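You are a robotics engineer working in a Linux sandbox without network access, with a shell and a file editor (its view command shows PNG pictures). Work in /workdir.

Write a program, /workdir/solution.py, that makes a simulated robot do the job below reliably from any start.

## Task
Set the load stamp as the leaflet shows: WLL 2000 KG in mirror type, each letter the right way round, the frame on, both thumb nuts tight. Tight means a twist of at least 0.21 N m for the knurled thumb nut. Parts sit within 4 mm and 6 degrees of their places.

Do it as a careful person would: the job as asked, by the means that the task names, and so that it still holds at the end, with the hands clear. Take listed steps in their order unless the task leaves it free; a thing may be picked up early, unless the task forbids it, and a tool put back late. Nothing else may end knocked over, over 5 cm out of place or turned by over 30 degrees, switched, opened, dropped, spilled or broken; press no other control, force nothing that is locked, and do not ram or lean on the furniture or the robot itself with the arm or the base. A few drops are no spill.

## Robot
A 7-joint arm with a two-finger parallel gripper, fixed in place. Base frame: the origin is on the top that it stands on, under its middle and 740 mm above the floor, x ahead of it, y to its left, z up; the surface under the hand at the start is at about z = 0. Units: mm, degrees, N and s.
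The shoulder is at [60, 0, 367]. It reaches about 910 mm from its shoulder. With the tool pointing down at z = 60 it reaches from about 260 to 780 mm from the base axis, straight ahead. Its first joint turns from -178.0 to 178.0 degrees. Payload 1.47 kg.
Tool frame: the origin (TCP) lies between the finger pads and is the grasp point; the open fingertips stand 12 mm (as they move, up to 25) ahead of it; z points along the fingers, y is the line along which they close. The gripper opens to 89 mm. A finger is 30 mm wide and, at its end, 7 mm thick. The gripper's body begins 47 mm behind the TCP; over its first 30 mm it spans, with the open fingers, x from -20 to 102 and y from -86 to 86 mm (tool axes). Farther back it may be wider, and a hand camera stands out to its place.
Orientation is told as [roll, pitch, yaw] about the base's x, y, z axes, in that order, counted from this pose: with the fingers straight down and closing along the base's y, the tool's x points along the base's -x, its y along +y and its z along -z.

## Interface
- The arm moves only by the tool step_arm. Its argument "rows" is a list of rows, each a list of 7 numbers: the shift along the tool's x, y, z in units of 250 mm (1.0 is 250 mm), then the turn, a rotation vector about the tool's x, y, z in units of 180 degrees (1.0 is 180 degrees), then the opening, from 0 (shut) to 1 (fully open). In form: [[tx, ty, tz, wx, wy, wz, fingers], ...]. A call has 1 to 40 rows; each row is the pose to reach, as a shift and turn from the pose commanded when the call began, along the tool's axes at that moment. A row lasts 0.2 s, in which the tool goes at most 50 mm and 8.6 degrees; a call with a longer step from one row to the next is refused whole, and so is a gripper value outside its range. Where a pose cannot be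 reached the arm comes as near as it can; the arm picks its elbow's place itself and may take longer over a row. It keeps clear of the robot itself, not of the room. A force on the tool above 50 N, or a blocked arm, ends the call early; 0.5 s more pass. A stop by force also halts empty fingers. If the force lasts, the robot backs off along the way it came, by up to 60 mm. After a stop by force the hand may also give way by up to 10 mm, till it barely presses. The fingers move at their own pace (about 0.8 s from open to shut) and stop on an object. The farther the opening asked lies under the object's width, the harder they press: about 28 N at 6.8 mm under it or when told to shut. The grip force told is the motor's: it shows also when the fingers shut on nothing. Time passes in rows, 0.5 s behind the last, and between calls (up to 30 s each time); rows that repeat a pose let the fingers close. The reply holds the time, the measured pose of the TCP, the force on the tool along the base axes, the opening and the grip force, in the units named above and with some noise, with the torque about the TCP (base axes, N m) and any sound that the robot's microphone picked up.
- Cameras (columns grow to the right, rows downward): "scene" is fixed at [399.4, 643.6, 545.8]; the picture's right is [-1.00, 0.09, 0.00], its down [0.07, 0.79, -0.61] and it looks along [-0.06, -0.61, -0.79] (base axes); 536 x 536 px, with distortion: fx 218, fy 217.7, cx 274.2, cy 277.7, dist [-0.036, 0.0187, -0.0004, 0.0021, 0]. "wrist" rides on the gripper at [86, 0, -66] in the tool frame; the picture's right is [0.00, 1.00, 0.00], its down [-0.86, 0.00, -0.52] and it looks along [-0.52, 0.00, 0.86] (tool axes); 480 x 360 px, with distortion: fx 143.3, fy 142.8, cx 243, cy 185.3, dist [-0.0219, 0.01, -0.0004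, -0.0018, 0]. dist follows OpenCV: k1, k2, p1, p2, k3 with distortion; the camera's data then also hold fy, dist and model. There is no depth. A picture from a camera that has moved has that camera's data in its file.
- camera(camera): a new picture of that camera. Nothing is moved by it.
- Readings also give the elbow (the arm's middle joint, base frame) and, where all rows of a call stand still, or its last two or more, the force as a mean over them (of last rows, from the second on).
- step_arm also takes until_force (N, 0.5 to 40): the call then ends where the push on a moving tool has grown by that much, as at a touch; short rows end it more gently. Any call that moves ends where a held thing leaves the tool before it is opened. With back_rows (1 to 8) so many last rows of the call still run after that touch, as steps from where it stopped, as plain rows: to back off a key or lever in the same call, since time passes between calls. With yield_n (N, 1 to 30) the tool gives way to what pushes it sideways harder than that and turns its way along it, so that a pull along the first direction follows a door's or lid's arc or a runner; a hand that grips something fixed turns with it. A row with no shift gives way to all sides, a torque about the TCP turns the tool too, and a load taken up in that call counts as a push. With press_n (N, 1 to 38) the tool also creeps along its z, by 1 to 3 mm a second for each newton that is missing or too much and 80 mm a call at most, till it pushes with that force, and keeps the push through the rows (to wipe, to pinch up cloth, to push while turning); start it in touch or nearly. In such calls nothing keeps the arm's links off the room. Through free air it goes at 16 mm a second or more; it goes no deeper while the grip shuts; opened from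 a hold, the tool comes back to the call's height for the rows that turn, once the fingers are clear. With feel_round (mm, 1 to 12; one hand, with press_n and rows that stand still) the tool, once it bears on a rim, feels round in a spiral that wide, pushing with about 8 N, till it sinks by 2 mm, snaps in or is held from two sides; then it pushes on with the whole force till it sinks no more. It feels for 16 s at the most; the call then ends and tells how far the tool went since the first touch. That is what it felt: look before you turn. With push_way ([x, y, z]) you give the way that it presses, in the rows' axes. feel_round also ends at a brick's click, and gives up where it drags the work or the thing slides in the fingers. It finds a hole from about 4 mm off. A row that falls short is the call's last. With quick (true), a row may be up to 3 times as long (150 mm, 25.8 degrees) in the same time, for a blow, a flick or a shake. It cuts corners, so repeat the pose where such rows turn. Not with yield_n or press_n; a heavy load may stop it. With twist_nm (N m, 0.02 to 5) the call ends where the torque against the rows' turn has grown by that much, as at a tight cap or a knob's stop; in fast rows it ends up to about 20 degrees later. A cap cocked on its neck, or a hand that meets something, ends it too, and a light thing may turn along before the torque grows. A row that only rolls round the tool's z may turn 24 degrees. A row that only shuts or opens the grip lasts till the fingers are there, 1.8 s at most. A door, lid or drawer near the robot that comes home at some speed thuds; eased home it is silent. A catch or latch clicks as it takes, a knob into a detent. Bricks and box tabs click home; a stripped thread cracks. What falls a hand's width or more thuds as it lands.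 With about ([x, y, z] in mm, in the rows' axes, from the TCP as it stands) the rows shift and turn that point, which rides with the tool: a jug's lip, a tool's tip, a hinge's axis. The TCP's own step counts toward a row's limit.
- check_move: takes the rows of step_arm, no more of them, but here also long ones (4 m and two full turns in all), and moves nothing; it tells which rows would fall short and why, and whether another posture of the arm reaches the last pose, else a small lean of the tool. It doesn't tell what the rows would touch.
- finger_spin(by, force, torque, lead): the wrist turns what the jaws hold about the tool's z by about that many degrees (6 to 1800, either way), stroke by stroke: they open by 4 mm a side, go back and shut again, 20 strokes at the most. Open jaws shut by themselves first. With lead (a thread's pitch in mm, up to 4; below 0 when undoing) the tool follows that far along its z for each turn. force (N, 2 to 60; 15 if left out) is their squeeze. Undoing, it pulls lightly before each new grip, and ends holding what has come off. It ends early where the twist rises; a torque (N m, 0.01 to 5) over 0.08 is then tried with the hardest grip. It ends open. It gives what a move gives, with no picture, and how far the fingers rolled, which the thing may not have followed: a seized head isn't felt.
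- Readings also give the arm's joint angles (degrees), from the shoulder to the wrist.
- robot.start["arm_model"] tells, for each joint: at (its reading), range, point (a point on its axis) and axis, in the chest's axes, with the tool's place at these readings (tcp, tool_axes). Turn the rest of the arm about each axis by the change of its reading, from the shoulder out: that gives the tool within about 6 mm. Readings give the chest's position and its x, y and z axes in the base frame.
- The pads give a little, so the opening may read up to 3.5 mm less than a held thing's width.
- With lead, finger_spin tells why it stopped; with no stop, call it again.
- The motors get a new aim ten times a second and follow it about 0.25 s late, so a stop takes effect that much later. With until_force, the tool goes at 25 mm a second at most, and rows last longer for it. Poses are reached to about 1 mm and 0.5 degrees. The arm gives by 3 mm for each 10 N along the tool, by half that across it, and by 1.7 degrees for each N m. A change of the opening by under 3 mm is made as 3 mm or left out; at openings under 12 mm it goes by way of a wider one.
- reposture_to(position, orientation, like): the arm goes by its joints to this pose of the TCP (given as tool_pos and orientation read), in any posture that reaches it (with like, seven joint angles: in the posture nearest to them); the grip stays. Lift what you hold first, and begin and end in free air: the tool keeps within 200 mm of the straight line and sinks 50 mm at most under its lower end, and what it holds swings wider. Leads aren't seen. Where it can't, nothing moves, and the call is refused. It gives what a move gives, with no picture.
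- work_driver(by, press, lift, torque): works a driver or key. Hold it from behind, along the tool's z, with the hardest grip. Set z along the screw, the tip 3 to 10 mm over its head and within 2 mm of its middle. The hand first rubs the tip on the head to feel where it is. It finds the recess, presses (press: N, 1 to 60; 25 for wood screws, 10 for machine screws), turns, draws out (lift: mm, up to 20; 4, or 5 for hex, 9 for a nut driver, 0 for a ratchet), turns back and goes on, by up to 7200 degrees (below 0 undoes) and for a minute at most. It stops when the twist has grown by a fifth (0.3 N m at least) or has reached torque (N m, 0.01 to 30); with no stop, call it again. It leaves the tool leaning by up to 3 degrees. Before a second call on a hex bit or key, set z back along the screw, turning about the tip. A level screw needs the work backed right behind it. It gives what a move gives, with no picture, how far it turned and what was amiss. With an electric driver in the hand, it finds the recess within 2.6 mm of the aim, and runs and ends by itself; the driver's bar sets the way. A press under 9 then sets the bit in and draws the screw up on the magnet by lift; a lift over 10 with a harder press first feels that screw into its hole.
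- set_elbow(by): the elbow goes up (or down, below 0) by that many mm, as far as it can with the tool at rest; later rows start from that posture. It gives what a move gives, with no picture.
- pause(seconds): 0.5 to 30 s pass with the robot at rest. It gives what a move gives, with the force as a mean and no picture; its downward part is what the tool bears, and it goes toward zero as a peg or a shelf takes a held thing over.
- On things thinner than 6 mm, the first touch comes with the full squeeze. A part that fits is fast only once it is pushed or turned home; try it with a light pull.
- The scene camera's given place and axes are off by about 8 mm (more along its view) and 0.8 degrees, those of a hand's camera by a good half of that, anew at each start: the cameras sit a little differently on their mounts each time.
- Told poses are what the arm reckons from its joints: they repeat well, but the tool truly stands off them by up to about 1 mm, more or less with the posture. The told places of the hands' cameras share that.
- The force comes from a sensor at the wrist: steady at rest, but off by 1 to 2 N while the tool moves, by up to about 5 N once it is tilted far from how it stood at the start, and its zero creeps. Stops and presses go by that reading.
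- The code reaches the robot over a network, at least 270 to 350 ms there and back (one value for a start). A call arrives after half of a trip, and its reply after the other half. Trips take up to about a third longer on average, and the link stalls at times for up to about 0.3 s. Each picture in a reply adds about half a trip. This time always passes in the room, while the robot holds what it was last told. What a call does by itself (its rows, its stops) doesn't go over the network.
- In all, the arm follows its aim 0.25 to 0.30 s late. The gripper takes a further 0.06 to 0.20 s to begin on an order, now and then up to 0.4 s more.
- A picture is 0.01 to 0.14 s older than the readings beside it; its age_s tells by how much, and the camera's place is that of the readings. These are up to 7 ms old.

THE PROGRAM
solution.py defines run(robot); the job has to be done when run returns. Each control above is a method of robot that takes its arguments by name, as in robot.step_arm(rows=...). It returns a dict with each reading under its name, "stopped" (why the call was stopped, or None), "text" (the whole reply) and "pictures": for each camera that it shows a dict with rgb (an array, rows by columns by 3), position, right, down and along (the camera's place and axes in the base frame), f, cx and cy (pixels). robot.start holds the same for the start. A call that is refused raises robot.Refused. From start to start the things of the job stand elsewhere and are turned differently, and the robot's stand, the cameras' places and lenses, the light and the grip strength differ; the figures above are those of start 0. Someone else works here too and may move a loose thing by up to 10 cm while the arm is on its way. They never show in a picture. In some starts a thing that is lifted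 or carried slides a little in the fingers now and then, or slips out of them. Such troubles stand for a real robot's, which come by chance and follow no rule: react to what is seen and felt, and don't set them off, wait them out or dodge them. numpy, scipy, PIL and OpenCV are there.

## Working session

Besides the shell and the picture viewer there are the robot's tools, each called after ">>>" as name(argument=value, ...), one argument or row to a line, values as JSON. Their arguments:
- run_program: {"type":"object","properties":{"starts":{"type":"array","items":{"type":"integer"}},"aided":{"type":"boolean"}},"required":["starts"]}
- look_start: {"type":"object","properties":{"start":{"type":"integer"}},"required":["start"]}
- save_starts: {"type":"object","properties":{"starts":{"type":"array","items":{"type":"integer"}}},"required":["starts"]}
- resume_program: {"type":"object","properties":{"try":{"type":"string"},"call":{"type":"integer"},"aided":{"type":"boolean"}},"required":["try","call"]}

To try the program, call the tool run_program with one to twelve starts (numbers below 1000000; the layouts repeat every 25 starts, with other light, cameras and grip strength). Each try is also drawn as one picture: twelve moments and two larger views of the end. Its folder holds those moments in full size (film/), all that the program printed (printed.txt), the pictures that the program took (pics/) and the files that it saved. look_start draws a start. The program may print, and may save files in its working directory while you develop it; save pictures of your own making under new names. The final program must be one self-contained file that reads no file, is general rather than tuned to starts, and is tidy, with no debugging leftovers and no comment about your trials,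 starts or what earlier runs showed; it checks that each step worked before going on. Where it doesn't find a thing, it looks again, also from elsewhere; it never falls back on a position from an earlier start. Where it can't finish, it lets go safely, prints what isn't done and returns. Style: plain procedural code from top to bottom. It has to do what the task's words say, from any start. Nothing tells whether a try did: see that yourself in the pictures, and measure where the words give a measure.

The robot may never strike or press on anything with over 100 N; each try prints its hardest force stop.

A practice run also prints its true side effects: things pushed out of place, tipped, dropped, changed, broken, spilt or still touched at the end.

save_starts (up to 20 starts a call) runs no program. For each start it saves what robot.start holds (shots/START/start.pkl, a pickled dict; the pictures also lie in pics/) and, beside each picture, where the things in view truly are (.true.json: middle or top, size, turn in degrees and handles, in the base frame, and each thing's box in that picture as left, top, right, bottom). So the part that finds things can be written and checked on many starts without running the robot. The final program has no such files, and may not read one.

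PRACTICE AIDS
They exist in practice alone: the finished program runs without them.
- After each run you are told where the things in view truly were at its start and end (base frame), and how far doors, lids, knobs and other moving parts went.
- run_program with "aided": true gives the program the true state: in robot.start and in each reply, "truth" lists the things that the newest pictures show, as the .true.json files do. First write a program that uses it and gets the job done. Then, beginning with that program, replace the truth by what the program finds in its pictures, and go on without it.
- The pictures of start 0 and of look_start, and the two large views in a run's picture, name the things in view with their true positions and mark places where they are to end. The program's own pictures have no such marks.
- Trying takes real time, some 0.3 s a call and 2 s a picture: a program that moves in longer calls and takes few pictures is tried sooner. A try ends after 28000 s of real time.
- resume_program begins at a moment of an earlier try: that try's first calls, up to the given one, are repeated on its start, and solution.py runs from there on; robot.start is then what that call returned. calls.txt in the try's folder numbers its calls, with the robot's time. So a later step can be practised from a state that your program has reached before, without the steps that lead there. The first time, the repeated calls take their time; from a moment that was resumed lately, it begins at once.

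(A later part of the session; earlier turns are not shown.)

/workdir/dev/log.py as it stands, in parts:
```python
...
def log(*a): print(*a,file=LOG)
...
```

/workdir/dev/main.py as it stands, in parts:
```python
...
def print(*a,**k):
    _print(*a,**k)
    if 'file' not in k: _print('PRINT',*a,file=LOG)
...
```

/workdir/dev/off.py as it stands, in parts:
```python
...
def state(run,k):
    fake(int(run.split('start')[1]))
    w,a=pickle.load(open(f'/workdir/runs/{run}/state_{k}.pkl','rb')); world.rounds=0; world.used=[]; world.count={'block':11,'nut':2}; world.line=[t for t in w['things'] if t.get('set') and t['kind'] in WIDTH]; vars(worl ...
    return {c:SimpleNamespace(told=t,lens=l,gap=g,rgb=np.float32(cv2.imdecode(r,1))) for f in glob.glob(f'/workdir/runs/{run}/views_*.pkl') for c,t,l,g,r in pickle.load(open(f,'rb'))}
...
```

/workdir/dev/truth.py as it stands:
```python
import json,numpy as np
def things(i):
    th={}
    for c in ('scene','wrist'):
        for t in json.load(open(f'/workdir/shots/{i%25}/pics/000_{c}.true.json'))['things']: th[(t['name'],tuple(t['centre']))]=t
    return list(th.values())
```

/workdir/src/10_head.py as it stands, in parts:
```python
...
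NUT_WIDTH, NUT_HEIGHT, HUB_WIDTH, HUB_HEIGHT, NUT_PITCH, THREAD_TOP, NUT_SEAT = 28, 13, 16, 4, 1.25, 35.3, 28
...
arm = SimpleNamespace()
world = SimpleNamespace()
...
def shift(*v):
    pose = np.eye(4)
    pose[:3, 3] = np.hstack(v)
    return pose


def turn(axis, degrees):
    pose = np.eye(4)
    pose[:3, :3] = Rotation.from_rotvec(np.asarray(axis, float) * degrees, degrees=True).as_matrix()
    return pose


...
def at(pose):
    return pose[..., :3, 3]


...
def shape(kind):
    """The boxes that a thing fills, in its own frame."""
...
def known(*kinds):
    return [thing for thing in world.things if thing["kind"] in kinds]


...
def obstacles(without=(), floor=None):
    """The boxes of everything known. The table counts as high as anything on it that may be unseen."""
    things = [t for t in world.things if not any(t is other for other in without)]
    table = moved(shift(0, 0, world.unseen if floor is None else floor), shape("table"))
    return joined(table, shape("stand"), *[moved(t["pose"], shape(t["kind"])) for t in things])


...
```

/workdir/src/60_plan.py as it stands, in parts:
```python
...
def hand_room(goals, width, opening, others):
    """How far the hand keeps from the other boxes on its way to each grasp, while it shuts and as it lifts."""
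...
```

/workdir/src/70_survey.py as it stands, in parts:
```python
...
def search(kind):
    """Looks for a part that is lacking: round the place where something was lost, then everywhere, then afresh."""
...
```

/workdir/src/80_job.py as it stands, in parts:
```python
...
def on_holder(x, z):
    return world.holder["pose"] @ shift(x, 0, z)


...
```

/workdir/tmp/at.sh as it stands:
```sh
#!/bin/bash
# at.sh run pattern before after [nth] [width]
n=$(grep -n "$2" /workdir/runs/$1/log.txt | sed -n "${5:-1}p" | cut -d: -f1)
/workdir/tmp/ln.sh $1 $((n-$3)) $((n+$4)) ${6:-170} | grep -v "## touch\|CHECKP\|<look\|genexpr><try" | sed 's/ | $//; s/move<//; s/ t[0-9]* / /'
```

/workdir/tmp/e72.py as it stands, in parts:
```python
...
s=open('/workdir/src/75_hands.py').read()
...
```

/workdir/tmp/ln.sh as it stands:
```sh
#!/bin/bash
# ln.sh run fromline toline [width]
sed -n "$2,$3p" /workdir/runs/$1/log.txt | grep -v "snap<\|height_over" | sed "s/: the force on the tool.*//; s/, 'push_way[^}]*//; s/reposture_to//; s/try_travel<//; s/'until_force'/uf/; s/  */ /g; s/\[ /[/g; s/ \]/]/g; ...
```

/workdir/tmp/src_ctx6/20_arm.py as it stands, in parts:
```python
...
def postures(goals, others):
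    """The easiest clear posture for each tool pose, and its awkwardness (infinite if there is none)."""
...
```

>>> run_program(
  starts=[220,221,222,223,224,201,202,203,204,205,206,207],
  aided=true,
)

```text
start 220: the program ran to its end; ended at 1811 s after 693 calls; force stops 0; side effects: none; picture: runs/029_start220/film.png
truly, at the start (base frame, mm): letter w block middle [385.0, 93.0, 24.0], turned 103.0 degrees; letter l block middle [266.0, 312.0, 15.0], turned -24.0 degrees; letter l block middle [497.0, 94.0, 15.0], turned -97.0 degrees; blank block middle [391.0, 724.0, 6.0], turned -50.0 degrees; figure two block middle [260.0, 649.0, 9.0], turned 172.0 degrees; zero block middle [330.0, 73.0, 24.0], turned -38.0 degrees; zero block middle [206.0, 562.0, 15.0], turned -117.0 degrees; zero block middle [210.0, -57.0, 24.0], turned 7.0 degrees; kilogram block middle [261.0, 371.0, 15.0], turned -107.0 degrees; clamp frame middle [148.0, 350.0, 24.0], turned -97.0 degrees; knurled thumb nut middle [532.0, 437.0, 7.0], turned -136.0 degrees; knurled thumb nut middle [497.0, 262.0, 7.0], turned -109.0 degrees; frame rest middle [148.0, 350.0, 11.0], turned -97.0 degrees; type holder middle [402.0, 310.0, 22.0], turned -94.0 degrees; figure four block middle [446.0, 565.0, 24.0], turned -97.0 degrees
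truly, at the end (base frame, mm): letter w block middle [348.0, 238.0, 30.0], turned -94.0 degrees; letter l block middle [351.0, 275.0, 30.0], turned -95.0 degrees; letter l block middle [350.0, 259.0, 30.0], turned -95.0 degrees; blank block middle [352.0, 289.0, 26.0], turned 86.0 degrees; figure two block middle [353.0, 304.0, 30.0], turned -94.0 degrees; zero block middle [356.0, 341.0, 30.0], turned 86.0 degrees; zero block middle [354.0, 322.0, 30.0], turned 86.0 degrees; zero block middle [357.0, 360.0, 30.0], turned -94.0 degrees; kilogram block middle [359.0, 385.0, 30.0], turned -94.0 degrees; clamp frame middle [354.0, 315.0, 25.0], turned -94.0 degrees; knurled thumb nut middle [344.0, 185.0, 34.0], turned 73.0 degrees; knurled thumb nut middle [363.0, 443.0, 35.0], turned -42.0 degrees; type holder middle [402.0, 310.0, 22.0], turned -94.0 degrees; figure four block middle [446.0, 565.0, 24.0], turned -97.0 degrees; type board middle [403.0, 617.0, 11.0], turned -104.0 degrees; frame rest middle [148.0, 350.0, 11.0], turned -97.0 degrees
Trouble in setting block 4 (blank): the fingers did not close on the blank.
Trouble in setting block 5 (2): the 2 is not where it was.
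DONE

start 221: the program ran to its end; ended at 2077 s after 825 calls; force stops 0; side effects: none; picture: runs/029_start221/film.png
truly, at the start (base frame, mm): letter w block middle [234.0, 90.0, 24.0], turned 86.0 degrees; letter l block middle [102.0, 681.0, 24.0], turned -34.0 degrees; letter l block middle [300.0, -36.0, 8.0], turned 59.0 degrees; blank block middle [170.0, 561.0, 20.0], turned -76.0 degrees; figure two block middle [365.0, 564.0, 15.0], turned -84.0 degrees; zero block middle [298.0, 121.0, 24.0], turned 78.0 degrees; zero block middle [252.0, 515.0, 13.0], turned 5.0 degrees; zero block middle [368.0, -69.0, 15.0], turned -55.0 degrees; kilogram block middle [331.0, 204.0, 13.0], turned -9.0 degrees; clamp frame middle [101.0, 355.0, 24.0], turned -85.0 degrees; knurled thumb nut middle [420.0, 279.0, 7.0], turned -114.0 degrees; knurled thumb nut middle [362.0, 277.0, 7.0], turned -88.0 degrees; type holder middle [302.0, 346.0, 22.0], turned -92.0 degrees; frame rest middle [101.0, 355.0, 11.0], turned -85.0 degrees; figure four block middle [253.0, 590.0, 24.0], turned -91.0 degrees; leaflet middle [566.0, 417.0, 133.0], turned -93.0 degrees
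truly, at the end (base frame, mm): letter w block middle [251.0, 272.0, 30.0], turned -92.0 degrees; letter l block middle [253.0, 309.0, 30.0], turned -92.0 degrees; letter l block middle [252.0, 293.0, 30.0], turned -92.0 degrees; figure two block middle [253.0, 337.0, 30.0], turned -92.0 degrees; zero block middle [254.0, 375.0, 30.0], turned 88.0 degrees; zero block middle [255.0, 394.0, 30.0], turned -92.0 degrees; zero block middle [254.0, 356.0, 30.0], turned 88.0 degrees; kilogram block middle [256.0, 419.0, 30.0], turned -92.0 degrees; clamp frame middle [254.0, 348.0, 25.0], turned -92.0 degrees; knurled thumb nut middle [258.0, 477.0, 35.0], turned -110.0 degrees; knurled thumb nut middle [249.0, 219.0, 34.0], turned 122.0 degrees; figure four block middle [254.0, 590.0, 24.0], turned -90.0 degrees; type holder middle [302.0, 346.0, 22.0], turned -92.0 degrees; type board middle [204.0, 637.0, 11.0], turned -98.0 degrees; frame rest middle [101.0, 355.0, 11.0], turned -85.0 degrees; leaflet middle [566.0, 417.0, 133.0], turned -93.0 degrees
Trouble in setting block 1 (W): the W is not where it was.
Trouble in setting block 2 (L): the L has slipped in the fingers.
Trouble in setting block 2 (L): a move ended early (None).
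Trouble in setting block 9 (KG): the fingers did not close on the KG.
Trouble in setting block 9 (KG): the KG has slipped in the fingers.
DONE

start 222: the program ran to its end; ended at 1624 s after 586 calls; force stops 0; side effects: none; picture: runs/029_start222/film.png
truly, at the start (base frame, mm): letter w block middle [266.0, -201.0, 24.0], turned -160.0 degrees; letter l block middle [613.0, 186.0, 24.0], turned -6.0 degrees; letter l block middle [268.0, -261.0, 24.0], turned 7.0 degrees; blank block middle [675.0, 185.0, 20.0], turned 142.0 degrees; figure two block middle [554.0, 268.0, 15.0], turned 112.0 degrees; zero block middle [159.0, -322.0, 24.0], turned 155.0 degrees; zero block middle [629.0, -39.0, 10.0], turned -152.0 degrees; zero block middle [284.0, -24.0, 15.0], turned 88.0 degrees; kilogram block middle [105.0, -284.0, 24.0], turned -38.0 degrees; clamp frame middle [356.0, 162.0, 24.0], turned -123.0 degrees; knurled thumb nut middle [571.0, -114.0, 7.0], turned 143.0 degrees; knurled thumb nut middle [495.0, -187.0, 7.0], turned -166.0 degrees; type holder middle [450.0, -76.0, 22.0], turned -136.0 degrees; leaflet middle [625.0, -260.0, 133.0], turned -136.0 degrees; letter t block middle [210.0, -300.0, 24.0], turned -117.0 degrees; figure four block middle [670.0, 27.0, 24.0], turned -128.0 degrees
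truly, at the end (base frame, mm): letter w block middle [361.0, -93.0, 30.0], turned -137.0 degrees; letter l block middle [376.0, -78.0, 30.0], turned -137.0 degrees; letter l block middle [387.0, -67.0, 30.0], turned -137.0 degrees; blank block middle [398.0, -58.0, 26.0], turned 43.0 degrees; figure two block middle [409.0, -47.0, 30.0], turned -137.0 degrees; zero block middle [422.0, -35.0, 30.0], turned 43.0 degrees; zero block middle [449.0, -8.0, 30.0], turned 43.0 degrees; zero block middle [436.0, -22.0, 30.0], turned 43.0 degrees; kilogram block middle [468.0, 9.0, 30.0], turned -137.0 degrees; clamp frame middle [416.0, -41.0, 25.0], turned -137.0 degrees; knurled thumb nut middle [322.0, -129.0, 34.0], turned -31.0 degrees; knurled thumb nut middle [509.0, 49.0, 35.0], turned -150.0 degrees; type holder middle [450.0, -76.0, 22.0], turned -136.0 degrees; figure four block middle [670.0, 27.0, 24.0], turned -128.0 degrees; type board middle [659.0, 94.0, 11.0], turned -135.0 degrees; frame rest middle [356.0, 162.0, 11.0], turned -123.0 degrees
DONE

start 223: the program ran to its end; ended at 1611 s after 641 calls; force stops 0; side effects: none; picture: runs/029_start223/film.png
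truly, at the start (base frame, mm): letter w block middle [791.0, 202.0, 24.0], turned 159.0 degrees; letter l block middle [89.0, 467.0, 15.0], turned 22.0 degrees; letter l block middle [653.0, 171.0, 24.0], turned 58.0 degrees; blank block middle [49.0, 333.0, 16.0], turned 99.0 degrees; figure two block middle [166.0, 138.0, 15.0], turned 46.0 degrees; zero block middle [500.0, 419.0, 15.0], turned -107.0 degrees; zero block middle [318.0, 422.0, 15.0], turned -33.0 degrees; zero block middle [444.0, 183.0, 15.0], turned -170.0 degrees; kilogram block middle [718.0, 204.0, 24.0], turned 31.0 degrees; clamp frame middle [375.0, 85.0, 24.0], turned -16.0 degrees; knurled thumb nut middle [307.0, 363.0, 7.0], turned 5.0 degrees; knurled thumb nut middle [571.0, 307.0, 7.0], turned 5.0 degrees; figure four block middle [182.0, 391.0, 24.0], turned 11.0 degrees; type board middle [147.0, 333.0, 11.0], turned 5.0 degrees; type holder middle [418.0, 303.0, 22.0], turned -5.0 degrees; leaflet middle [411.0, 561.0, 133.0], turned -3.0 degrees
truly, at the end (base frame, mm): letter w block middle [490.0, 247.0, 30.0], turned -5.0 degrees; letter l block middle [453.0, 250.0, 30.0], turned -5.0 degrees; letter l block middle [469.0, 249.0, 30.0], turned -5.0 degrees; blank block middle [439.0, 252.0, 26.0], turned 175.0 degrees; figure two block middle [424.0, 253.0, 30.0], turned -5.0 degrees; zero block middle [368.0, 257.0, 30.0], turned 175.0 degrees; zero block middle [387.0, 256.0, 30.0], turned 175.0 degrees; zero block middle [406.0, 254.0, 30.0], turned 175.0 degrees; kilogram block middle [343.0, 260.0, 30.0], turned -5.0 degrees; clamp frame middle [414.0, 254.0, 25.0], turned -5.0 degrees; knurled thumb nut middle [285.0, 264.0, 35.0], turned 62.0 degrees; knurled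 thumb nut middle [542.0, 242.0, 34.0], turned -126.0 degrees; type holder middle [418.0, 302.0, 22.0], turned -5.0 degrees; figure four block middle [182.0, 391.0, 24.0], turned 11.0 degrees; type board middle [147.0, 333.0, 11.0], turned 5.0 degrees; frame rest middle [375.0, 85.0, 11.0], turned -16.0 degrees
DONE

start 224: the program ran to its end; ended at 1635 s after 643 calls; force stops 0; side effects: none; picture: runs/029_start224/film.png
truly, at the start (base frame, mm): letter w block middle [355.0, -186.0, 15.0], turned -153.0 degrees; letter l block middle [590.0, 373.0, 20.0], turned 117.0 degrees; letter l block middle [444.0, 63.0, 8.0], turned 25.0 degrees; blank block middle [620.0, 495.0, 11.0], turned -96.0 degrees; figure two block middle [538.0, 466.0, 15.0], turned 177.0 degrees; zero block middle [247.0, -98.0, 15.0], turned 112.0 degrees; zero block middle [676.0, 327.0, 24.0], turned -103.0 degrees; zero block middle [396.0, -103.0, 24.0], turned 130.0 degrees; kilogram block middle [430.0, 0.0, 24.0], turned 44.0 degrees; clamp frame middle [372.0, 290.0, 24.0], turned -127.0 degrees; knurled thumb nut middle [711.0, 195.0, 7.0], turned -124.0 degrees; knurled thumb nut middle [615.0, -3.0, 7.0], turned 65.0 degrees; frame rest middle [372.0, 290.0, 11.0], turned -127.0 degrees
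truly, at the end (base frame, mm): letter w block middle [508.0, 130.0, 30.0], turned -130.0 degrees; letter l block middle [521.0, 146.0, 30.0], turned -130.0 degrees; letter l block middle [531.0, 159.0, 30.0], turned -130.0 degrees; blank block middle [540.0, 170.0, 26.0], turned 50.0 degrees; figure two block middle [549.0, 181.0, 30.0], turned -130.0 degrees; zero block middle [585.0, 225.0, 30.0], turned 50.0 degrees; zero block middle [573.0, 210.0, 30.0], turned -130.0 degrees; zero block middle [561.0, 195.0, 30.0], turned -130.0 degrees; kilogram block middle [601.0, 244.0, 30.0], turned -130.0 degrees; clamp frame middle [556.0, 189.0, 25.0], turned -130.0 degrees; knurled thumb nut middle [474.0, 89.0, 34.0], turned 99.0 degrees; knurled thumb nut middle [638.0, 289.0, 35.0], turned 121.0 degrees; figure four block middle [756.0, 313.0, 24.0], turned -122.0 degrees; type holder middle [594.0, 158.0, 22.0], turned -130.0 degrees; type board middle [739.0, 379.0, 11.0], turned -129.0 degrees; frame rest middle [372.0, 290.0, 11.0], turned -127.0 degrees
DONE

start 201: the program ran to its end; ended at 1520 s after 577 calls; force stops 0; side effects: none; picture: runs/029_start201/film.png
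truly, at the start (base frame, mm): letter w block middle [420.0, 47.0, 24.0], turned 47.0 degrees; letter l block middle [432.0, 319.0, 15.0], turned -7.0 degrees; letter l block middle [454.0, 175.0, 15.0], turned -118.0 degrees; blank block middle [204.0, 692.0, 11.0], turned 97.0 degrees; figure two block middle [189.0, 268.0, 15.0], turned 57.0 degrees; zero block middle [436.0, -77.0, 15.0], turned 96.0 degrees; zero block middle [171.0, 407.0, 15.0], turned -43.0 degrees; zero block middle [183.0, -20.0, 15.0], turned 110.0 degrees; kilogram block middle [346.0, 99.0, 24.0], turned 43.0 degrees; clamp frame middle [98.0, 340.0, 24.0], turned -80.0 degrees; knurled thumb nut middle [452.0, 263.0, 7.0], turned 98.0 degrees; knurled thumb nut middle [384.0, 174.0, 7.0], turned -75.0 degrees; frame rest middle [98.0, 340.0, 11.0], turned -80.0 degrees
truly, at the end (base frame, mm): figure two block middle [282.0, 274.0, 30.0], turned -86.0 degrees; zero block middle [279.0, 311.0, 30.0], turned -86.0 degrees; zero block middle [281.0, 292.0, 30.0], turned 94.0 degrees; zero block middle [277.0, 330.0, 30.0], turned 94.0 degrees; kilogram block middle [276.0, 355.0, 30.0], turned -85.0 degrees; clamp frame middle [282.0, 284.0, 25.0], turned -86.0 degrees; knurled thumb nut middle [271.0, 413.0, 35.0], turned 138.0 degrees; type holder middle [330.0, 288.0, 22.0], turned -86.0 degrees; figure four block middle [368.0, 521.0, 24.0], turned -79.0 degrees; type board middle [310.0, 557.0, 11.0], turned -86.0 degrees; frame rest middle [98.0, 340.0, 11.0], turned -80.0 degrees; leaflet middle [589.0, 248.0, 133.0], turned -85.0 degrees; type board middle [351.0, 19.0, 11.0], turned -86.0 degrees
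DONE

start 202: the program ran to its end; ended at 1524 s after 588 calls; force stops 0; side effects: none; picture: runs/029_start202/film.png
truly, at the start (base frame, mm): letter w block middle [466.0, -84.0, 15.0], turned 168.0 degrees; letter l block middle [629.0, 390.0, 19.0], turned -42.0 degrees; letter l block middle [368.0, 161.0, 15.0], turned -162.0 degrees; blank block middle [459.0, 354.0, 11.0], turned 67.0 degrees; figure two block middle [542.0, 359.0, 20.0], turned -108.0 degrees; zero block middle [118.0, -214.0, 15.0], turned 61.0 degrees; zero block middle [677.0, 354.0, 15.0], turned 49.0 degrees; zero block middle [312.0, -172.0, 24.0], turned 112.0 degrees; kilogram block middle [429.0, -131.0, 15.0], turned 45.0 degrees; clamp frame middle [294.0, 192.0, 24.0], turned -134.0 degrees; knurled thumb nut middle [453.0, 240.0, 7.0], turned 141.0 degrees; knurled thumb nut middle [374.0, -60.0, 7.0], turned -162.0 degrees; type holder middle [444.0, 56.0, 22.0], turned -133.0 degrees; leaflet middle [649.0, -110.0, 133.0], turned -133.0 degrees; frame rest middle [294.0, 192.0, 11.0], turned -134.0 degrees; figure four block middle [641.0, 188.0, 24.0], turned -126.0 degrees
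truly, at the end (base frame, mm): letter w block middle [356.0, 34.0, 30.0], turned -133.0 degrees; letter l block middle [381.0, 61.0, 30.0], turned -133.0 degrees; letter l block middle [370.0, 49.0, 30.0], turned -133.0 degrees; blank block middle [391.0, 71.0, 26.0], turned -133.0 degrees; figure two block middle [400.0, 82.0, 30.0], turned -133.0 degrees; zero block middle [438.0, 123.0, 30.0], turned 47.0 degrees; zero block middle [426.0, 110.0, 30.0], turned 47.0 degrees; zero block middle [413.0, 96.0, 30.0], turned -133.0 degrees; kilogram block middle [456.0, 142.0, 30.0], turned -133.0 degrees; clamp frame middle [408.0, 89.0, 25.0], turned -133.0 degrees; knurled thumb nut middle [320.0, -5.0, 34.0], turned -24.0 degrees; knurled thumb nut middle [495.0, 185.0, 35.0], turned -127.0 degrees; type holder middle [443.0, 57.0, 22.0], turned -133.0 degrees; figure four block middle [641.0, 188.0, 24.0], turned -126.0 degrees; type board middle [627.0, 254.0, 11.0], turned -133.0 degrees; frame rest middle [294.0, 192.0, 11.0], turned -134.0 degrees
DONE

start 203: the program ran to its end; ended at 1733 s after 623 calls; force stops 0; side effects: none; picture: runs/029_start203/film.png
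truly, at the start (base frame, mm): letter w block middle [362.0, 276.0, 15.0], turned -77.0 degrees; letter l block middle [425.0, 715.0, 15.0], turned 37.0 degrees; letter l block middle [363.0, 349.0, 15.0], turned 104.0 degrees; blank block middle [73.0, 665.0, 11.0], turned -64.0 degrees; figure two block middle [35.0, 623.0, 15.0], turned -62.0 degrees; zero block middle [219.0, -70.0, 15.0], turned 107.0 degrees; zero block middle [172.0, 751.0, 15.0], turned 100.0 degrees; zero block middle [352.0, 177.0, 24.0], turned -73.0 degrees; kilogram block middle [128.0, 437.0, 15.0], turned -172.0 degrees; clamp frame middle [-6.0, 401.0, 24.0], turned -72.0 degrees; knurled thumb nut middle [297.0, 416.0, 7.0], turned -67.0 degrees; knurled thumb nut middle [273.0, 304.0, 7.0], turned -90.0 degrees; type holder middle [248.0, 353.0, 22.0], turned -92.0 degrees; frame rest middle [-6.0, 401.0, 11.0], turned -72.0 degrees; figure four block middle [313.0, 581.0, 24.0], turned -85.0 degrees; type board middle [259.0, 623.0, 11.0], turned -92.0 degrees
truly, at the end (base frame, mm): letter w block middle [197.0, 279.0, 30.0], turned -92.0 degrees; letter l block middle [198.0, 316.0, 30.0], turned -92.0 degrees; letter l block middle [197.0, 300.0, 30.0], turned -92.0 degrees; blank block middle [199.0, 330.0, 26.0], turned -92.0 degrees; figure two block middle [199.0, 345.0, 30.0], turned -92.0 degrees; zero block middle [201.0, 382.0, 30.0], turned 88.0 degrees; zero block middle [201.0, 401.0, 30.0], turned -92.0 degrees; zero block middle [200.0, 363.0, 30.0], turned -92.0 degrees; kilogram block middle [203.0, 427.0, 30.0], turned -92.0 degrees; clamp frame middle [200.0, 354.0, 25.0], turned -92.0 degrees; knurled thumb nut middle [195.0, 226.0, 34.0], turned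 145.0 degrees; knurled thumb nut middle [204.0, 484.0, 35.0], turned -8.0 degrees; type holder middle [248.0, 353.0, 22.0], turned -92.0 degrees; figure four block middle [313.0, 581.0, 24.0], turned -85.0 degrees; type board middle [259.0, 623.0, 11.0], turned -92.0 degrees; frame rest middle [-5.0, 401.0, 11.0], turned -72.0 degrees
DONE

start 204: the program ran to its end; ended at 1584 s after 622 calls; force stops 0; side effects: none; picture: runs/029_start204/film.png
truly, at the start (base frame, mm): letter w block middle [439.0, 195.0, 24.0], turned 145.0 degrees; letter l block middle [468.0, 684.0, 8.0], turned -179.0 degrees; letter l block middle [554.0, 120.0, 15.0], turned 176.0 degrees; blank block middle [102.0, 603.0, 11.0], turned 72.0 degrees; figure two block middle [212.0, 480.0, 15.0], turned -83.0 degrees; zero block middle [457.0, 318.0, 15.0], turned 15.0 degrees; zero block middle [402.0, 663.0, 24.0], turned 23.0 degrees; zero block middle [459.0, 261.0, 15.0], turned 103.0 degrees; kilogram block middle [212.0, 416.0, 15.0], turned 137.0 degrees; clamp frame middle [117.0, 361.0, 24.0], turned -73.0 degrees; knurled thumb nut middle [437.0, 521.0, 7.0], turned -3.0 degrees; knurled thumb nut middle [369.0, 286.0, 7.0], turned -94.0 degrees; frame rest middle [117.0, 361.0, 11.0], turned -73.0 degrees; type holder middle [337.0, 384.0, 22.0], turned -84.0 degrees
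truly, at the end (base frame, mm): letter w block middle [297.0, 303.0, 30.0], turned -84.0 degrees; letter l block middle [293.0, 339.0, 30.0], turned -84.0 degrees; letter l block middle [294.0, 324.0, 30.0], turned -84.0 degrees; blank block middle [291.0, 353.0, 26.0], turned -84.0 degrees; figure two block middle [289.0, 368.0, 30.0], turned -84.0 degrees; zero block middle [285.0, 405.0, 30.0], turned -84.0 degrees; zero block middle [283.0, 424.0, 30.0], turned -84.0 degrees; zero block middle [287.0, 386.0, 30.0], turned 96.0 degrees; kilogram block middle [281.0, 450.0, 30.0], turned -84.0 degrees; clamp frame middle [289.0, 378.0, 25.0], turned -84.0 degrees; knurled thumb nut middle [274.0, 507.0, 35.0], turned 57.0 degrees; knurled thumb nut middle [302.0, 250.0, 34.0], turned 124.0 degrees; type holder middle [337.0, 384.0, 22.0], turned -84.0 degrees; figure four block middle [372.0, 603.0, 24.0], turned -78.0 degrees; type board middle [314.0, 638.0, 11.0], turned -85.0 degrees; frame rest middle [117.0, 361.0, 11.0], turned -73.0 degrees
DONE

start 205: the program ran to its end; ended at 1744 s after 837 calls; force stops 0; side effects: none; picture: runs/029_start205/film.png
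truly, at the start (base frame, mm): letter w block middle [276.0, -208.0, 24.0], turned 84.0 degrees; letter l block middle [483.0, -71.0, 15.0], turned 179.0 degrees; letter l block middle [226.0, -81.0, 24.0], turned 84.0 degrees; blank block middle [589.0, 228.0, 20.0], turned 24.0 degrees; figure two block middle [710.0, 92.0, 15.0], turned 166.0 degrees; zero block middle [153.0, -233.0, 24.0], turned -11.0 degrees; zero block middle [491.0, 426.0, 13.0], turned -160.0 degrees; zero block middle [187.0, -102.0, 24.0], turned -138.0 degrees; kilogram block middle [267.0, -134.0, 24.0], turned 37.0 degrees; clamp frame middle [272.0, 163.0, 24.0], turned -109.0 degrees; knurled thumb nut middle [603.0, 61.0, 7.0], turned -137.0 degrees; knurled thumb nut middle [361.0, -57.0, 7.0], turned -114.0 degrees; figure four block middle [536.0, 212.0, 24.0], turned -146.0 degrees; type holder middle [398.0, 7.0, 22.0], turned -134.0 degrees; frame rest middle [272.0, 163.0, 11.0], turned -109.0 degrees; type board middle [546.0, 280.0, 11.0], turned -153.0 degrees
truly, at the end (base frame, mm): letter w block middle [311.0, -14.0, 30.0], turned -134.0 degrees; letter l block middle [325.0, 1.0, 30.0], turned -134.0 degrees; letter l block middle [336.0, 13.0, 30.0], turned -134.0 degrees; blank block middle [346.0, 23.0, 26.0], turned -134.0 degrees; figure two block middle [356.0, 33.0, 30.0], turned -134.0 degrees; zero block middle [369.0, 46.0, 30.0], turned -134.0 degrees; zero block middle [395.0, 74.0, 30.0], turned -134.0 degrees; zero block middle [382.0, 60.0, 30.0], turned -134.0 degrees; kilogram block middle [413.0, 92.0, 30.0], turned -134.0 degrees; clamp frame middle [364.0, 42.0, 26.0], turned -134.0 degrees; knurled thumb nut middle [580.0, 80.0, 7.0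], turned -96.0 degrees; knurled thumb nut middle [361.0, -57.0, 7.0], turned -114.0 degrees; type holder middle [398.0, 7.0, 22.0], turned -134.0 degrees; leaflet middle [584.0, -156.0, 133.0], turned -134.0 degrees; figure four block middle [536.0, 212.0, 24.0], turned -146.0 degrees; type board middle [546.0, 280.0, 11.0], turned -153.0 degrees
Trouble in setting block 8 (0): the 4 is not where it was.
Trouble in setting block 8 (0): the fingers did not close on the 0.
Trouble in tightening the first nut: a place is out of reach.
Trouble in tightening the first nut: a place is out of reach.
Trouble in tightening the first nut: a place is out of reach.
Trouble in tightening the first nut: a place is out of reach.
Trouble in tightening the first nut: a place is out of reach.
Trouble in tightening the first nut: a place is out of reach.
Trouble in tightening the first nut: a place is out of reach.
GAVE UP

start 206: the program ran to its end; ended at 1761 s after 718 calls; force stops 0; side effects: none; picture: runs/029_start206/film.png
truly, at the start (base frame, mm): letter w block middle [418.0, -68.0, 15.0], turned -99.0 degrees; letter l block middle [229.0, 491.0, 15.0], turned -3.0 degrees; letter l block middle [309.0, 41.0, 24.0], turned 59.0 degrees; blank block middle [464.0, 513.0, 6.0], turned 98.0 degrees; figure two block middle [315.0, 751.0, 15.0], turned 160.0 degrees; zero block middle [375.0, 185.0, 10.0], turned 104.0 degrees; zero block middle [465.0, 622.0, 24.0], turned 9.0 degrees; zero block middle [246.0, 382.0, 15.0], turned 135.0 degrees; kilogram block middle [337.0, 96.0, 24.0], turned -105.0 degrees; clamp frame middle [123.0, 333.0, 24.0], turned -107.0 degrees; knurled thumb nut middle [463.0, 394.0, 7.0], turned -103.0 degrees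; knurled thumb nut middle [495.0, 283.0, 7.0], turned -169.0 degrees; type holder middle [382.0, 343.0, 22.0], turned -93.0 degrees; type board middle [367.0, 73.0, 11.0], turned -93.0 degrees; frame rest middle [123.0, 333.0, 11.0], turned -107.0 degrees; letter t block middle [420.0, 30.0, 24.0], turned -99.0 degrees
truly, at the end (base frame, mm): letter w block middle [328.0, 270.0, 30.0], turned -93.0 degrees; letter l block middle [330.0, 291.0, 30.0], turned -93.0 degrees; letter l block middle [330.0, 307.0, 30.0], turned -93.0 degrees; blank block middle [331.0, 321.0, 26.0], turned -93.0 degrees; figure two block middle [332.0, 335.0, 30.0], turned -93.0 degrees; zero block middle [335.0, 392.0, 30.0], turned 87.0 degrees; zero block middle [334.0, 373.0, 30.0], turned 87.0 degrees; zero block middle [333.0, 354.0, 30.0], turned 87.0 degrees; kilogram block middle [336.0, 417.0, 30.0], turned -93.0 degrees; clamp frame middle [333.0, 345.0, 25.0], turned -93.0 degrees; knurled thumb nut middle [325.0, 217.0, 34.0], turned 61.0 degrees; knurled thumb nut middle [340.0, 475.0, 35.0], turned -104.0 degrees; type holder middle [381.0, 343.0, 22.0], turned -93.0 degrees; figure four block middle [438.0, 574.0, 24.0], turned -84.0 degrees; type board middle [383.0, 615.0, 11.0], turned -91.0 degrees; frame rest middle [123.0, 333.0, 11.0], turned -107.0 degrees
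Trouble in setting block 2 (L): the L is not where it was.
Trouble in tightening the first nut: the nut is not where it was.
DONE

start 207: the program ran to its end; ended at 895 s after 442 calls; force stops 0; side effects: none; picture: runs/029_start207/film.png
truly, at the start (base frame, mm): letter w block middle [290.0, 153.0, 24.0], turned -1.0 degrees; letter l block middle [724.0, -454.0, 24.0], turned 94.0 degrees; letter l block middle [342.0, -213.0, 15.0], turned -125.0 degrees; blank block middle [630.0, -157.0, 11.0], turned -94.0 degrees; figure two block middle [468.0, -377.0, 15.0], turned 176.0 degrees; zero block middle [327.0, 211.0, 19.0], turned -137.0 degrees; zero block middle [762.0, -413.0, 24.0], turned -96.0 degrees; zero block middle [152.0, -77.0, 15.0], turned 154.0 degrees; kilogram block middle [490.0, -17.0, 15.0], turned 35.0 degrees; clamp frame middle [692.0, -100.0, 24.0], turned 128.0 degrees; knurled thumb nut middle [460.0, -225.0, 7.0], turned 138.0 degrees; knurled thumb nut middle [340.0, -87.0, 7.0], turned 140.0 degrees; type holder middle [447.0, -171.0, 22.0], turned 128.0 degrees; type board middle [304.0, 100.0, 11.0], turned 104.0 degrees; letter t block middle [241.0, 126.0, 24.0], turned 98.0 degrees; frame rest middle [692.0, -100.0, 11.0], turned 128.0 degrees
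truly, at the end (base frame, mm): letter w block middle [439.0, -81.0, 30.0], turned 128.0 degrees; letter l block middle [462.0, -110.0, 30.0], turned 128.0 degrees; letter l block middle [452.0, -97.0, 30.0], turned 128.0 degrees; blank block middle [470.0, -121.0, 26.0], turned 128.0 degrees; figure two block middle [479.0, -133.0, 30.0], turned 128.0 degrees; zero block middle [543.0, -97.0, 13.0], turned 113.0 degrees; zero block middle [491.0, -147.0, 30.0], turned -52.0 degrees; zero block middle [152.0, -77.0, 15.0], turned 154.0 degrees; kilogram block middle [576.0, -59.0, 15.0], turned 33.0 degrees; clamp frame middle [692.0, -100.0, 24.0], turned 128.0 degrees; knurled thumb nut middle [460.0, -225.0, 7.0], turned 138.0 degrees; knurled thumb nut middle [340.0, -87.0, 7.0], turned 140.0 degrees; type holder middle [447.0, -171.0, 22.0], turned 128.0 degrees; frame rest middle [692.0, -100.0, 11.0], turned 128.0 degrees; figure four block middle [570.0, -407.0, 24.0], turned 127.0 degrees; leaflet middle [261.0, -329.0, 133.0], turned 128.0 degrees
Trouble in setting block 7 (0): a place is out of reach.
Trouble in setting block 7 (0): a place is out of reach.
Trouble in setting block 7 (0): a place is out of reach.
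Trouble in setting block 7 (0): a place is out of reach.
Trouble in setting block 7 (0): a place is out of reach.
Trouble in setting block 7 (0): a place is out of reach.
Trouble in setting block 7 (0): a place is out of reach.
GAVE UP
```

```bash
cd /workdir; tmp/at.sh 029_start205 "out of reach" 14 1 1 200; tmp/at.sh 029_start207 "out of reach" 14 1 1 200
```

```text
STEP 11 tightening the first nut
645 grip<pick_up 3 uvz [16.9 -107.1 91.3] rpy [15.7 12.4 -163.9] F [0 0.1 0.2] T [-0.05 0.02 -0.02] op 43.2
 ## agreement nut [69 69] [0 0]
 ## is_there nut uvz[-181.4 157.7 0] yaw144 lean0 s77 True 0.0s
650 pick_up<take_part 2 {uf: 8} uvz [-180.5 157.3 56.8] rpy [0 -0.3 -36] F [0 0 0.3] T [-0.02 0.02 0] op 43.2
651 touch<g 6 {uf: 6} uvz [-180.6 157.6 27.2] rpy [0 -0.3 -36] F [0.1 0.1 0.2] T [-0.03 0.03 0.01] op 43.2
652 grip<pick_up 3 uvz [-180.6 157.5 27.2] rpy [0 -0.3 -36] F [0 -0 0.4] T [-0.03 0.04 0] op 28.1
653 pick_up<take_part 3 uvz [-180 156.7 86.8] rpy [0 -0.3 -36] F [0.1 -0.1 -0.2] T [-0.01 0.04 -0.02] op 28.1
PRINT Trouble in tightening the first nut: a place is out of reach.
 ## read_part blank uvz[-3.7 -82.7 22] yaw-98 lean180 s72 2.3s
 ## read_part 0 uvz[-4.8 -84.7 16] yaw166 lean101 s194 2.3s
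 TRUE 0 [-1.7 -72.1 13] yaw -15 tilt 101 [-4.0, 31.0] found mid [-1.1 -70.2 13.2]
 ## inspect block [1 -96 15] -> 0 uvz[-4.8 -84.7 16] yaw166 lean101 s194 5.0s
 ## setting_grasp 0 uvz[255.7 223.5 0] yaw26 lean0 s201 -> None 0.0s
 ## plan_shift 0 uvz[255.7 223.5 0] yaw26 lean0 s201 -> None 3.0s
PRINT Trouble in setting block 7 (0): a place is out of reach.
```

```bash
cd /workdir && n=$(grep -n "STEP 11" runs/029_start222/log.txt | cut -d: -f1); tmp/ln.sh 029_start222 $n 2000 300 | grep -v "<look\|genexpr><try\|## touch" | grep "spin\|stands\|nut_is\|TRUE nut\|grip<run_nut" | sed 's/uvz\|rpy\|move<//g' | cut -c1-260
```

```text
 TRUE nut [129.3 0.3 107] yaw -116 tilt 0 [100.0, 114.0] {}
 TRUE nut [45.2 161.2 7] yaw -30 tilt 0 [0.0, 13.0] {}
506 t1040 grip<run_nut_down 3  [128.7 -0 57]  [-0.1 -0.1 -90.1] F [-0.8 -0.7 1.3] T [0.11 0.02 0.01] op 27.8 | 
507 t1082 run_nut_down<fasten<insist finger_spin {'by': 720, 'force': 25, 'torque': 0.27, 'lead': 1.25}  [129.4 -0.1 54.4]  [0.5 0 89.7] F [0.3 -0.5 0.9] T [0.08 0.07 0] op 41.4 | fingers rolled: 720.0 / strokes: 5
508 t1084 grip<run_nut_down 3  [129.4 -0.1 54.4]  [0.5 0 89.7] F [0.4 -0.4 0.8] T [0.09 0.04 0] op 41.4 | 
510 t1087 grip<run_nut_down 3  [129 -1 56.9]  [-0 0.1 89.7] F [0.4 -0.2 1.1] T [0.05 0.02 0.01] op 27.8 | 
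511 t1138 run_nut_down<fasten<insist finger_spin {'by': 720, 'force': 25, 'torque': 0.27, 'lead': 1.25}  [129.2 -0.4 54.3]  [0.4 0 89.5] F [0.3 -0.4 0.9] T [0.06 0.02 -0.01] op 41.4 | fingers rolled: 720.0 / strokes: 5
512 t1139 grip<run_nut_down 3  [129.1 -0.3 54.3]  [0.4 0 89.5] F [0.3 -0.4 1] T [0.06 0.04 -0.01] op 41.4 | 
514 t1142 grip<run_nut_down 3  [129.2 -0.3 57.1]  [-0.1 0.2 89.5] F [0.2 -0.5 1.1] T [0.08 0.04 0] op 27.8 | 
515 t1192 run_nut_down<fasten<insist finger_spin {'by': 720, 'force': 25, 'torque': 0.27, 'lead': 1.25}  [129.4 0.2 54.7]  [0.5 0.5 89.1] F [0.1 -0.6 0.8] T [0.06 -0.01 0] op 41.1 | fingers rolled: 720.0 / strokes: 5
516 t1194 grip<run_nut_down 3  [129.3 0.2 54.7]  [0.5 0.5 89.1] F [0.1 -0.5 0.9] T [0.1 0 0] op 41.1 | 
518 t1197 grip<run_nut_down 3  [128.9 -0.6 57.2]  [-0.3 0 89.1] F [0.5 -1.8 1.3] T [0.05 -0.03 -0.01] op 27.4 | 
519 t1221 run_nut_down<fasten<insist finger_spin {'by': 720, 'force': 25, 'torque': 0.27, 'lead': 1.25}  [128.4 -0.1 57.3]  [-0.2 0.3 -179.2] F [0.2 -0.3 1] T [0.05 0.01 0] op 41.1 | fingers rolled: 139.0 / strokes: 3 / stopped: the twist at the wrist rose to 
520 t1223 grip<run_nut_down 3  [128.5 -0.2 57.3]  [-0.2 0.3 -179.2] F [0.2 -0.3 0.9] T [0.05 0.04 0] op 41.1 | 
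522 t1226 grip<run_nut_down 3  [128.6 -0 57.3]  [0.3 0.1 -179.2] F [0.2 -0.2 1.2] T [0.09 -0.02 0.02] op 27.4 | 
523 t1230 stands_twist<run_nut_down 30 {'twist_nm': 0.25}  [128.4 -0 57.3]  [0.2 0.1 177.5] F [0 0 1.4] T [-0.07 0.01 -0.03] op 27.4 | stopped in row 9: the torque grew by the amount asked; the commanded pose is now the measured one
524 t1232 grip<run_nut_down 3  [128.4 -0 57.3]  [0.2 0.1 177.5] F [0.1 -0.2 0.7] T [0.05 -0.01 0] op 40.3 | 
529 t1244 nut_is_down<fasten 2  [129.8 -0.2 111.7]  [0 0.2 -119.9] F [0 -0.1 0.7] T [0.03 -0.01 -0.01] op 15.2 | 
 TRUE nut [129.9 -0.3 34] yaw 104 tilt 0 [27.0, 41.0] {}
 TRUE nut [44.8 161.2 7] yaw -30 tilt 0 [0.0, 13.0] {}
 TRUE nut [129.9 -0.3 34] yaw 104 tilt 0 [27.0, 41.0] {}
 TRUE nut [-128.3 1.5 107] yaw -25 tilt 0 [101.0, 114.0] {}
551 t1288 grip<run_nut_down 3  [-129 0.4 57.3]  [-0.3 0 -120.1] F [-0.3 -0.1 1.2] T [0.07 0.02 0] op 27.8 | 
552 t1339 run_nut_down<fasten<insist finger_spin {'by': 720, 'force': 25, 'torque': 0.27, 'lead': 1.25}  [-128.5 1.1 54.7]  [-0.7 -0.5 -120.3] F [0.2 -0.6 0.9] T [0.03 0.04 0] op 41.1 | fingers rolled: 720.0 / strokes: 6
553 t1341 grip<run_nut_down 3  [-128.5 1.1 54.7]  [-0.7 -0.5 -120.3] F [0.3 -0.4 0.9] T [0.06 0.03 0] op 41.1 | 
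555 t1344 grip<run_nut_down 3  [-128.9 0.3 56.3]  [-0.3 0.1 -120.3] F [0.2 -0.2 0.9] T [0.03 0.02 -0.01] op 27.8 | 
556 t1395 run_nut_down<fasten<insist finger_spin {'by': 720, 'force': 25, 'torque': 0.27, 'lead': 1.25}  [-128.8 0.5 54.2]  [0.2 -0.2 -121] F [0.2 -0.4 0.9] T [0.04 0.03 0] op 41.1 | fingers rolled: 720.0 / strokes: 6
557 t1396 grip<run_nut_down 3  [-128.9 0.4 54.3]  [0.2 -0.2 -121] F [0.2 -0.3 0.8] T [0.05 0.02 0] op 41.1 | 
559 t1400 grip<run_nut_down 3  [-128.7 0.6 56.9]  [-0.3 -0.3 -120.9] F [0.6 -0.3 0.9] T [0.06 -0.01 0.01] op 27.8 | 
560 t1471 run_nut_down<fasten<insist finger_spin {'by': 720, 'force': 25, 'torque': 0.27, 'lead': 1.25}  [-128.7 0.2 53.4]  [-0.1 0.1 -45.4] F [-0.1 -0.5 0.8] T [0.06 0 0] op 41.1 | fingers rolled: 642.0 / strokes: 8 / stopped: the twist at the wrist rose to t
561 t1473 grip<run_nut_down 3  [-128.7 0.2 53.4]  [-0.1 0.1 -45.4] F [0 -0.5 0.8] T [0.08 0.01 0] op 41.1 | 
563 t1476 grip<run_nut_down 3  [-128.7 0.3 57]  [-0.1 0.1 -45.4] F [-0.1 -0.4 0.9] T [0.09 -0.1 -0.07] op 27.4 | 
564 t1486 stands_twist<run_nut_down 30 {'twist_nm': 0.34}  [-128.7 0.1 56.9]  [-0.1 0 -60.1] F [0.4 -0.4 1.3] T [0.13 -0.12 0.16] op 28.1 | 
565 t1499 run_nut_down<fasten<insist finger_spin {'by': 720, 'force': 25, 'torque': 0.27, 'lead': 1.25}  [-129.1 0.2 56.6]  [0.4 0.1 -80.6] F [0.2 -0.4 0.9] T [0.08 0.04 0] op 42.5 | fingers rolled: 17.0 / strokes: 2 / stopped: the twist at the wrist rose to t
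566 t1501 grip<run_nut_down 3  [-129 0.1 56.6]  [0.5 0.1 -80.6] F [0.2 -0.6 0.9] T [0.09 0.02 0] op 39.2 | 
568 t1504 grip<run_nut_down 3  [-129 0.9 57.7]  [0.2 -0.2 -80.6] F [0.2 1 2.4] T [0.07 0.15 -0.03] op 27.4 | 
569 t1515 stands_twist<run_nut_down 30 {'twist_nm': 0.30000000000000004}  [-129 -1 57.4]  [0 0.1 -95.2] F [0.2 -0.3 1.5] T [0.04 -0.06 0.22] op 28.1 | 
570 t1528 run_nut_down<fasten<insist finger_spin {'by': 720, 'force': 25, 'torque': 0.27, 'lead': 1.25}  [-129.5 -0.9 57.4]  [0 -0.2 -115.2] F [-0 -0.2 0.9] T [0.04 -0.03 0] op 42.5 | fingers rolled: 17.0 / strokes: 2 / stopped: the twist at the wrist rose to 
571 t1529 grip<run_nut_down 3  [-129.5 -0.9 57.4]  [0 -0.2 -115.2] F [0.1 -0.3 0.8] T [0.04 -0.01 0] op 39.2 | 
573 t1532 grip<run_nut_down 3  [-129 0.1 57.6]  [0 -0.2 -115.1] F [0 -0.4 1.1] T [0.14 0.05 -0.03] op 27.4 | 
574 t1543 stands_twist<run_nut_down 30 {'twist_nm': 0.31000000000000005}  [-129 0.3 57.5]  [0 -0.1 -129.5] F [0.1 -0.4 0.9] T [0.03 -0.04 0.21] op 28.1 | 
575 t1603 run_nut_down<fasten<insist finger_spin {'by': 720, 'force': 25, 'torque': 0.27, 'lead': 1.25}  [-128.7 0.3 57.3]  [0.1 0.4 -123.8] F [0.2 -0.1 0.8] T [0.04 0 0.01] op 41.4 | fingers rolled: 531.0 / strokes: 8 / stopped: the twist at the wrist rose to
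576 t1604 grip<run_nut_down 3  [-128.7 0.3 57.3]  [0.1 0.4 -123.8] F [0.1 -0.3 0.8] T [0.06 0.02 0.01] op 41.4 | 
578 t1607 grip<run_nut_down 3  [-129 0.5 57.4]  [0.2 -0.1 -123.7] F [-0.1 -0.1 1] T [0.16 0.14 0.03] op 27.8 | 
579 t1609 stands_twist<run_nut_down 30 {'twist_nm': 0.24000000000000002}  [-129 0.5 57.4]  [0.1 -0.1 -123.8] F [-0.4 0.2 0.9] T [0 -0.03 0.03] op 27.8 | stopped in row 3: the torque grew by the amount asked; the commanded pose is now the measured one
580 t1611 grip<run_nut_down 3  [-129 0.5 57.3]  [0.1 -0.1 -123.8] F [0.1 -0.3 0.7] T [0.02 0.01 0.01] op 39.6 | 
585 t1623 nut_is_down<fasten 2  [-127.9 -1 110.5]  [-0.2 0 -89.7] F [0.4 -0.2 0.3] T [0.04 0.03 0.01] op 14.4 | 
 TRUE nut [130.3 -0.3 34] yaw 105 tilt 0 [28.0, 41.0] {}
 TRUE nut [-127.8 0.7 35] yaw -14 tilt 0 [28.0, 41.0] {}
```

```bash
cd /workdir && cat > tmp/tight.py <<'EOF'
import sys,re,glob
for r in sorted(glob.glob(f'/workdir/runs/{sys.argv[1]}*')):
    out=''; last=0
    for l in open(r+'/log.txt'):
        if l.startswith('STEP 11') or l.startswith('STEP 12'): out+='\n   '
        T=re.search(r' T \[([^\]]*)\]',l); T=T and float(T.group(1).split()[2])
        if 'finger_spin' in l:
            m=re.search(r'rolled: ([-\d.]+)',l); s=re.search(r'stopped: (.*)',l)
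            out+=f" {float(m.group(1)):.0f}"+('' if not s else '!' if 'torque asked' in s.group(1) else '('+s.group(1)[:60]+')')
        if 'stands_twist' in l:
            m=re.search(r'stopped in row (\d+)',l); out+=f" [{last:+.2f}"+(f" ok r{m.group(1)}]" if m else f" ->{T:.2f}]")
        if T is not None: last=T
    print(r[-12:],out)
EOF
python3 tmp/tight.py 029
```

```text
029_start201 
    720 720 720 108! [+0.02 ok r4]
    720 720 600(it turns too hard, or the strokes slip, at about 0.25 N m) [+0.01 ok r3]
029_start202 
    720 720 720 140! [+0.00 ok r6]
    720 720 654(it turns too hard, or the strokes slip, at about 0.26 N m) [+0.01 ok r15]
029_start203 
    510 420 420 420 420 80! [+0.04 ok r4]
    720 720 606! [-0.03 ok r14]
029_start204 
    720 720 720 144! [+0.10 ok r3]
    720 720 612! [+0.03 ok r16]
029_start205 
   
029_start206 
    720 720 720 112! [+0.01 ok r4]
    720 720 616! [+0.00 ok r9]
029_start207 
029_start220 
    720 720 720 136! [-0.02 ok r5]
    720 720 616! [+0.00 ok r4]
029_start221 
    720 720 720 109! [+0.05 ok r8]
    720 720 633! [+0.02 ->0.25] 153! [+0.00 ok r7]
029_start222 
    720 720 720 139! [+0.02 ok r9]
    720 720 642! [-0.07 ->0.16] 17! [-0.03 ->0.22] 17! [-0.03 ->0.21] 531! [+0.03 ok r3]
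029_start223 
    720 720 720 116! [+0.03 ok r4]
    720 720 637! [+0.03 ok r8]
029_start224 
    720 720 720 133! [+0.06 ok r3]
    720 720 617! [+0.01 ok r21]
```

```bash
cd /workdir && ls runs/029_start205/*T*.pkl runs/029_start207/*T*.pkl | sed 's/.*state_//' | tr '\n' ' '; cat > tmp/p2.py <<'EOF'
exec(open('/workdir/dev/off.py').read())
V=state('029_start205','T653'); world.attempt=0
print(arm.limits.T, arm.points[0], at(on_holder(129,0)))
goals = np.array([on_holder(129, THREAD_TOP) @ turn(Z, yaw) @ arm.hold for yaw in range(0, 360, 30)])
print(hand_room(goals, NUT_WIDTH, NUT_WIDTH + 12, obstacles(known("nut"), 0)))
others=obstacles([arm.held],0)
for up in (0,30,60,75,100):
    j,c=postures(shift(0,0,up)@goals,others); print(up,c,j[c.argmin()])
    j,c=postures(shift(0,0,up)@goals,shape('table')); print(up,c,j[c.argmin()])
EOF
python3 tmp/p2.py
```

```text
T508.pkl T549.pkl T653.pkl T680.pkl T707.pkl T734.pkl T763.pkl T790.pkl T817.pkl T415.pkl T416.pkl T417.pkl T438.pkl T439.pkl T440.pkl T441.pkl [[-175. -116. -175.   -3. -175.  -95. -175.]
 [ 175.  118.  175.  181.  175.  178.  175.]] [ 59.9    0.12 367.1 ] [273.51 -51.5    0.  ]
[9.8  8.54 3.42 7.   3.42 8.54 9.8  8.54 3.42 7.   3.42 8.54]
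0 [1.7  1.63 1.6  1.59 1.61 1.59 1.6  1.63 1.69 1.78 1.9  1.79] [-34.56   6.94   4.3  172.72 -55.24   0.63   9.23]
0 [1.7  1.63 1.6  1.59 1.61 1.59 1.6  1.63 1.69 1.78 1.9  1.79] [-34.56   6.94   4.3  172.72 -55.24   0.63   9.23]
30 [5.86 4.23  inf  inf  inf  inf  inf  inf 5.78 5.    inf 4.87] [   7.39   13.64  -27.24  150.2  -160.28  -18.65 -113.67]
30 [5.86 4.23  inf  inf  inf  inf  inf  inf 5.78 5.    inf 4.87] [   7.39   13.64  -27.24  150.2  -160.28  -18.65 -113.67]
60 [ inf  inf  inf  inf  inf  inf  inf  inf  inf 4.57  inf 4.43] [  37.65  -40.88  -72.97  173.71  -66.41   43.06 -166.88]
60 [ inf  inf  inf  inf  inf  inf  inf  inf  inf 4.57  inf 4.43] [  37.65  -40.88  -72.97  173.71  -66.41   43.06 -166.88]
75 [ inf  inf  inf  inf  inf  inf  inf  inf  inf  inf  inf 4.27] [  36.64  -49.86  -70.72  173.52  -65.86   52.26 -166.81]
75 [ inf  inf  inf  inf  inf  inf  inf  inf  inf 4.4   inf 4.27] [  36.64  -49.86  -70.72  173.52  -65.86   52.26 -166.81]
100 [ inf  inf  inf  inf  inf  inf  inf  inf  inf  inf  inf 3.91] [  36.38  -60.83  -66.36  172.69  -62.91   63.96 -166.78]
100 [ inf  inf  inf  inf  inf  inf  inf  inf  inf 4.04  inf 3.91] [  36.38  -60.83  -66.36  172.69  -62.91   63.96 -166.78]
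```

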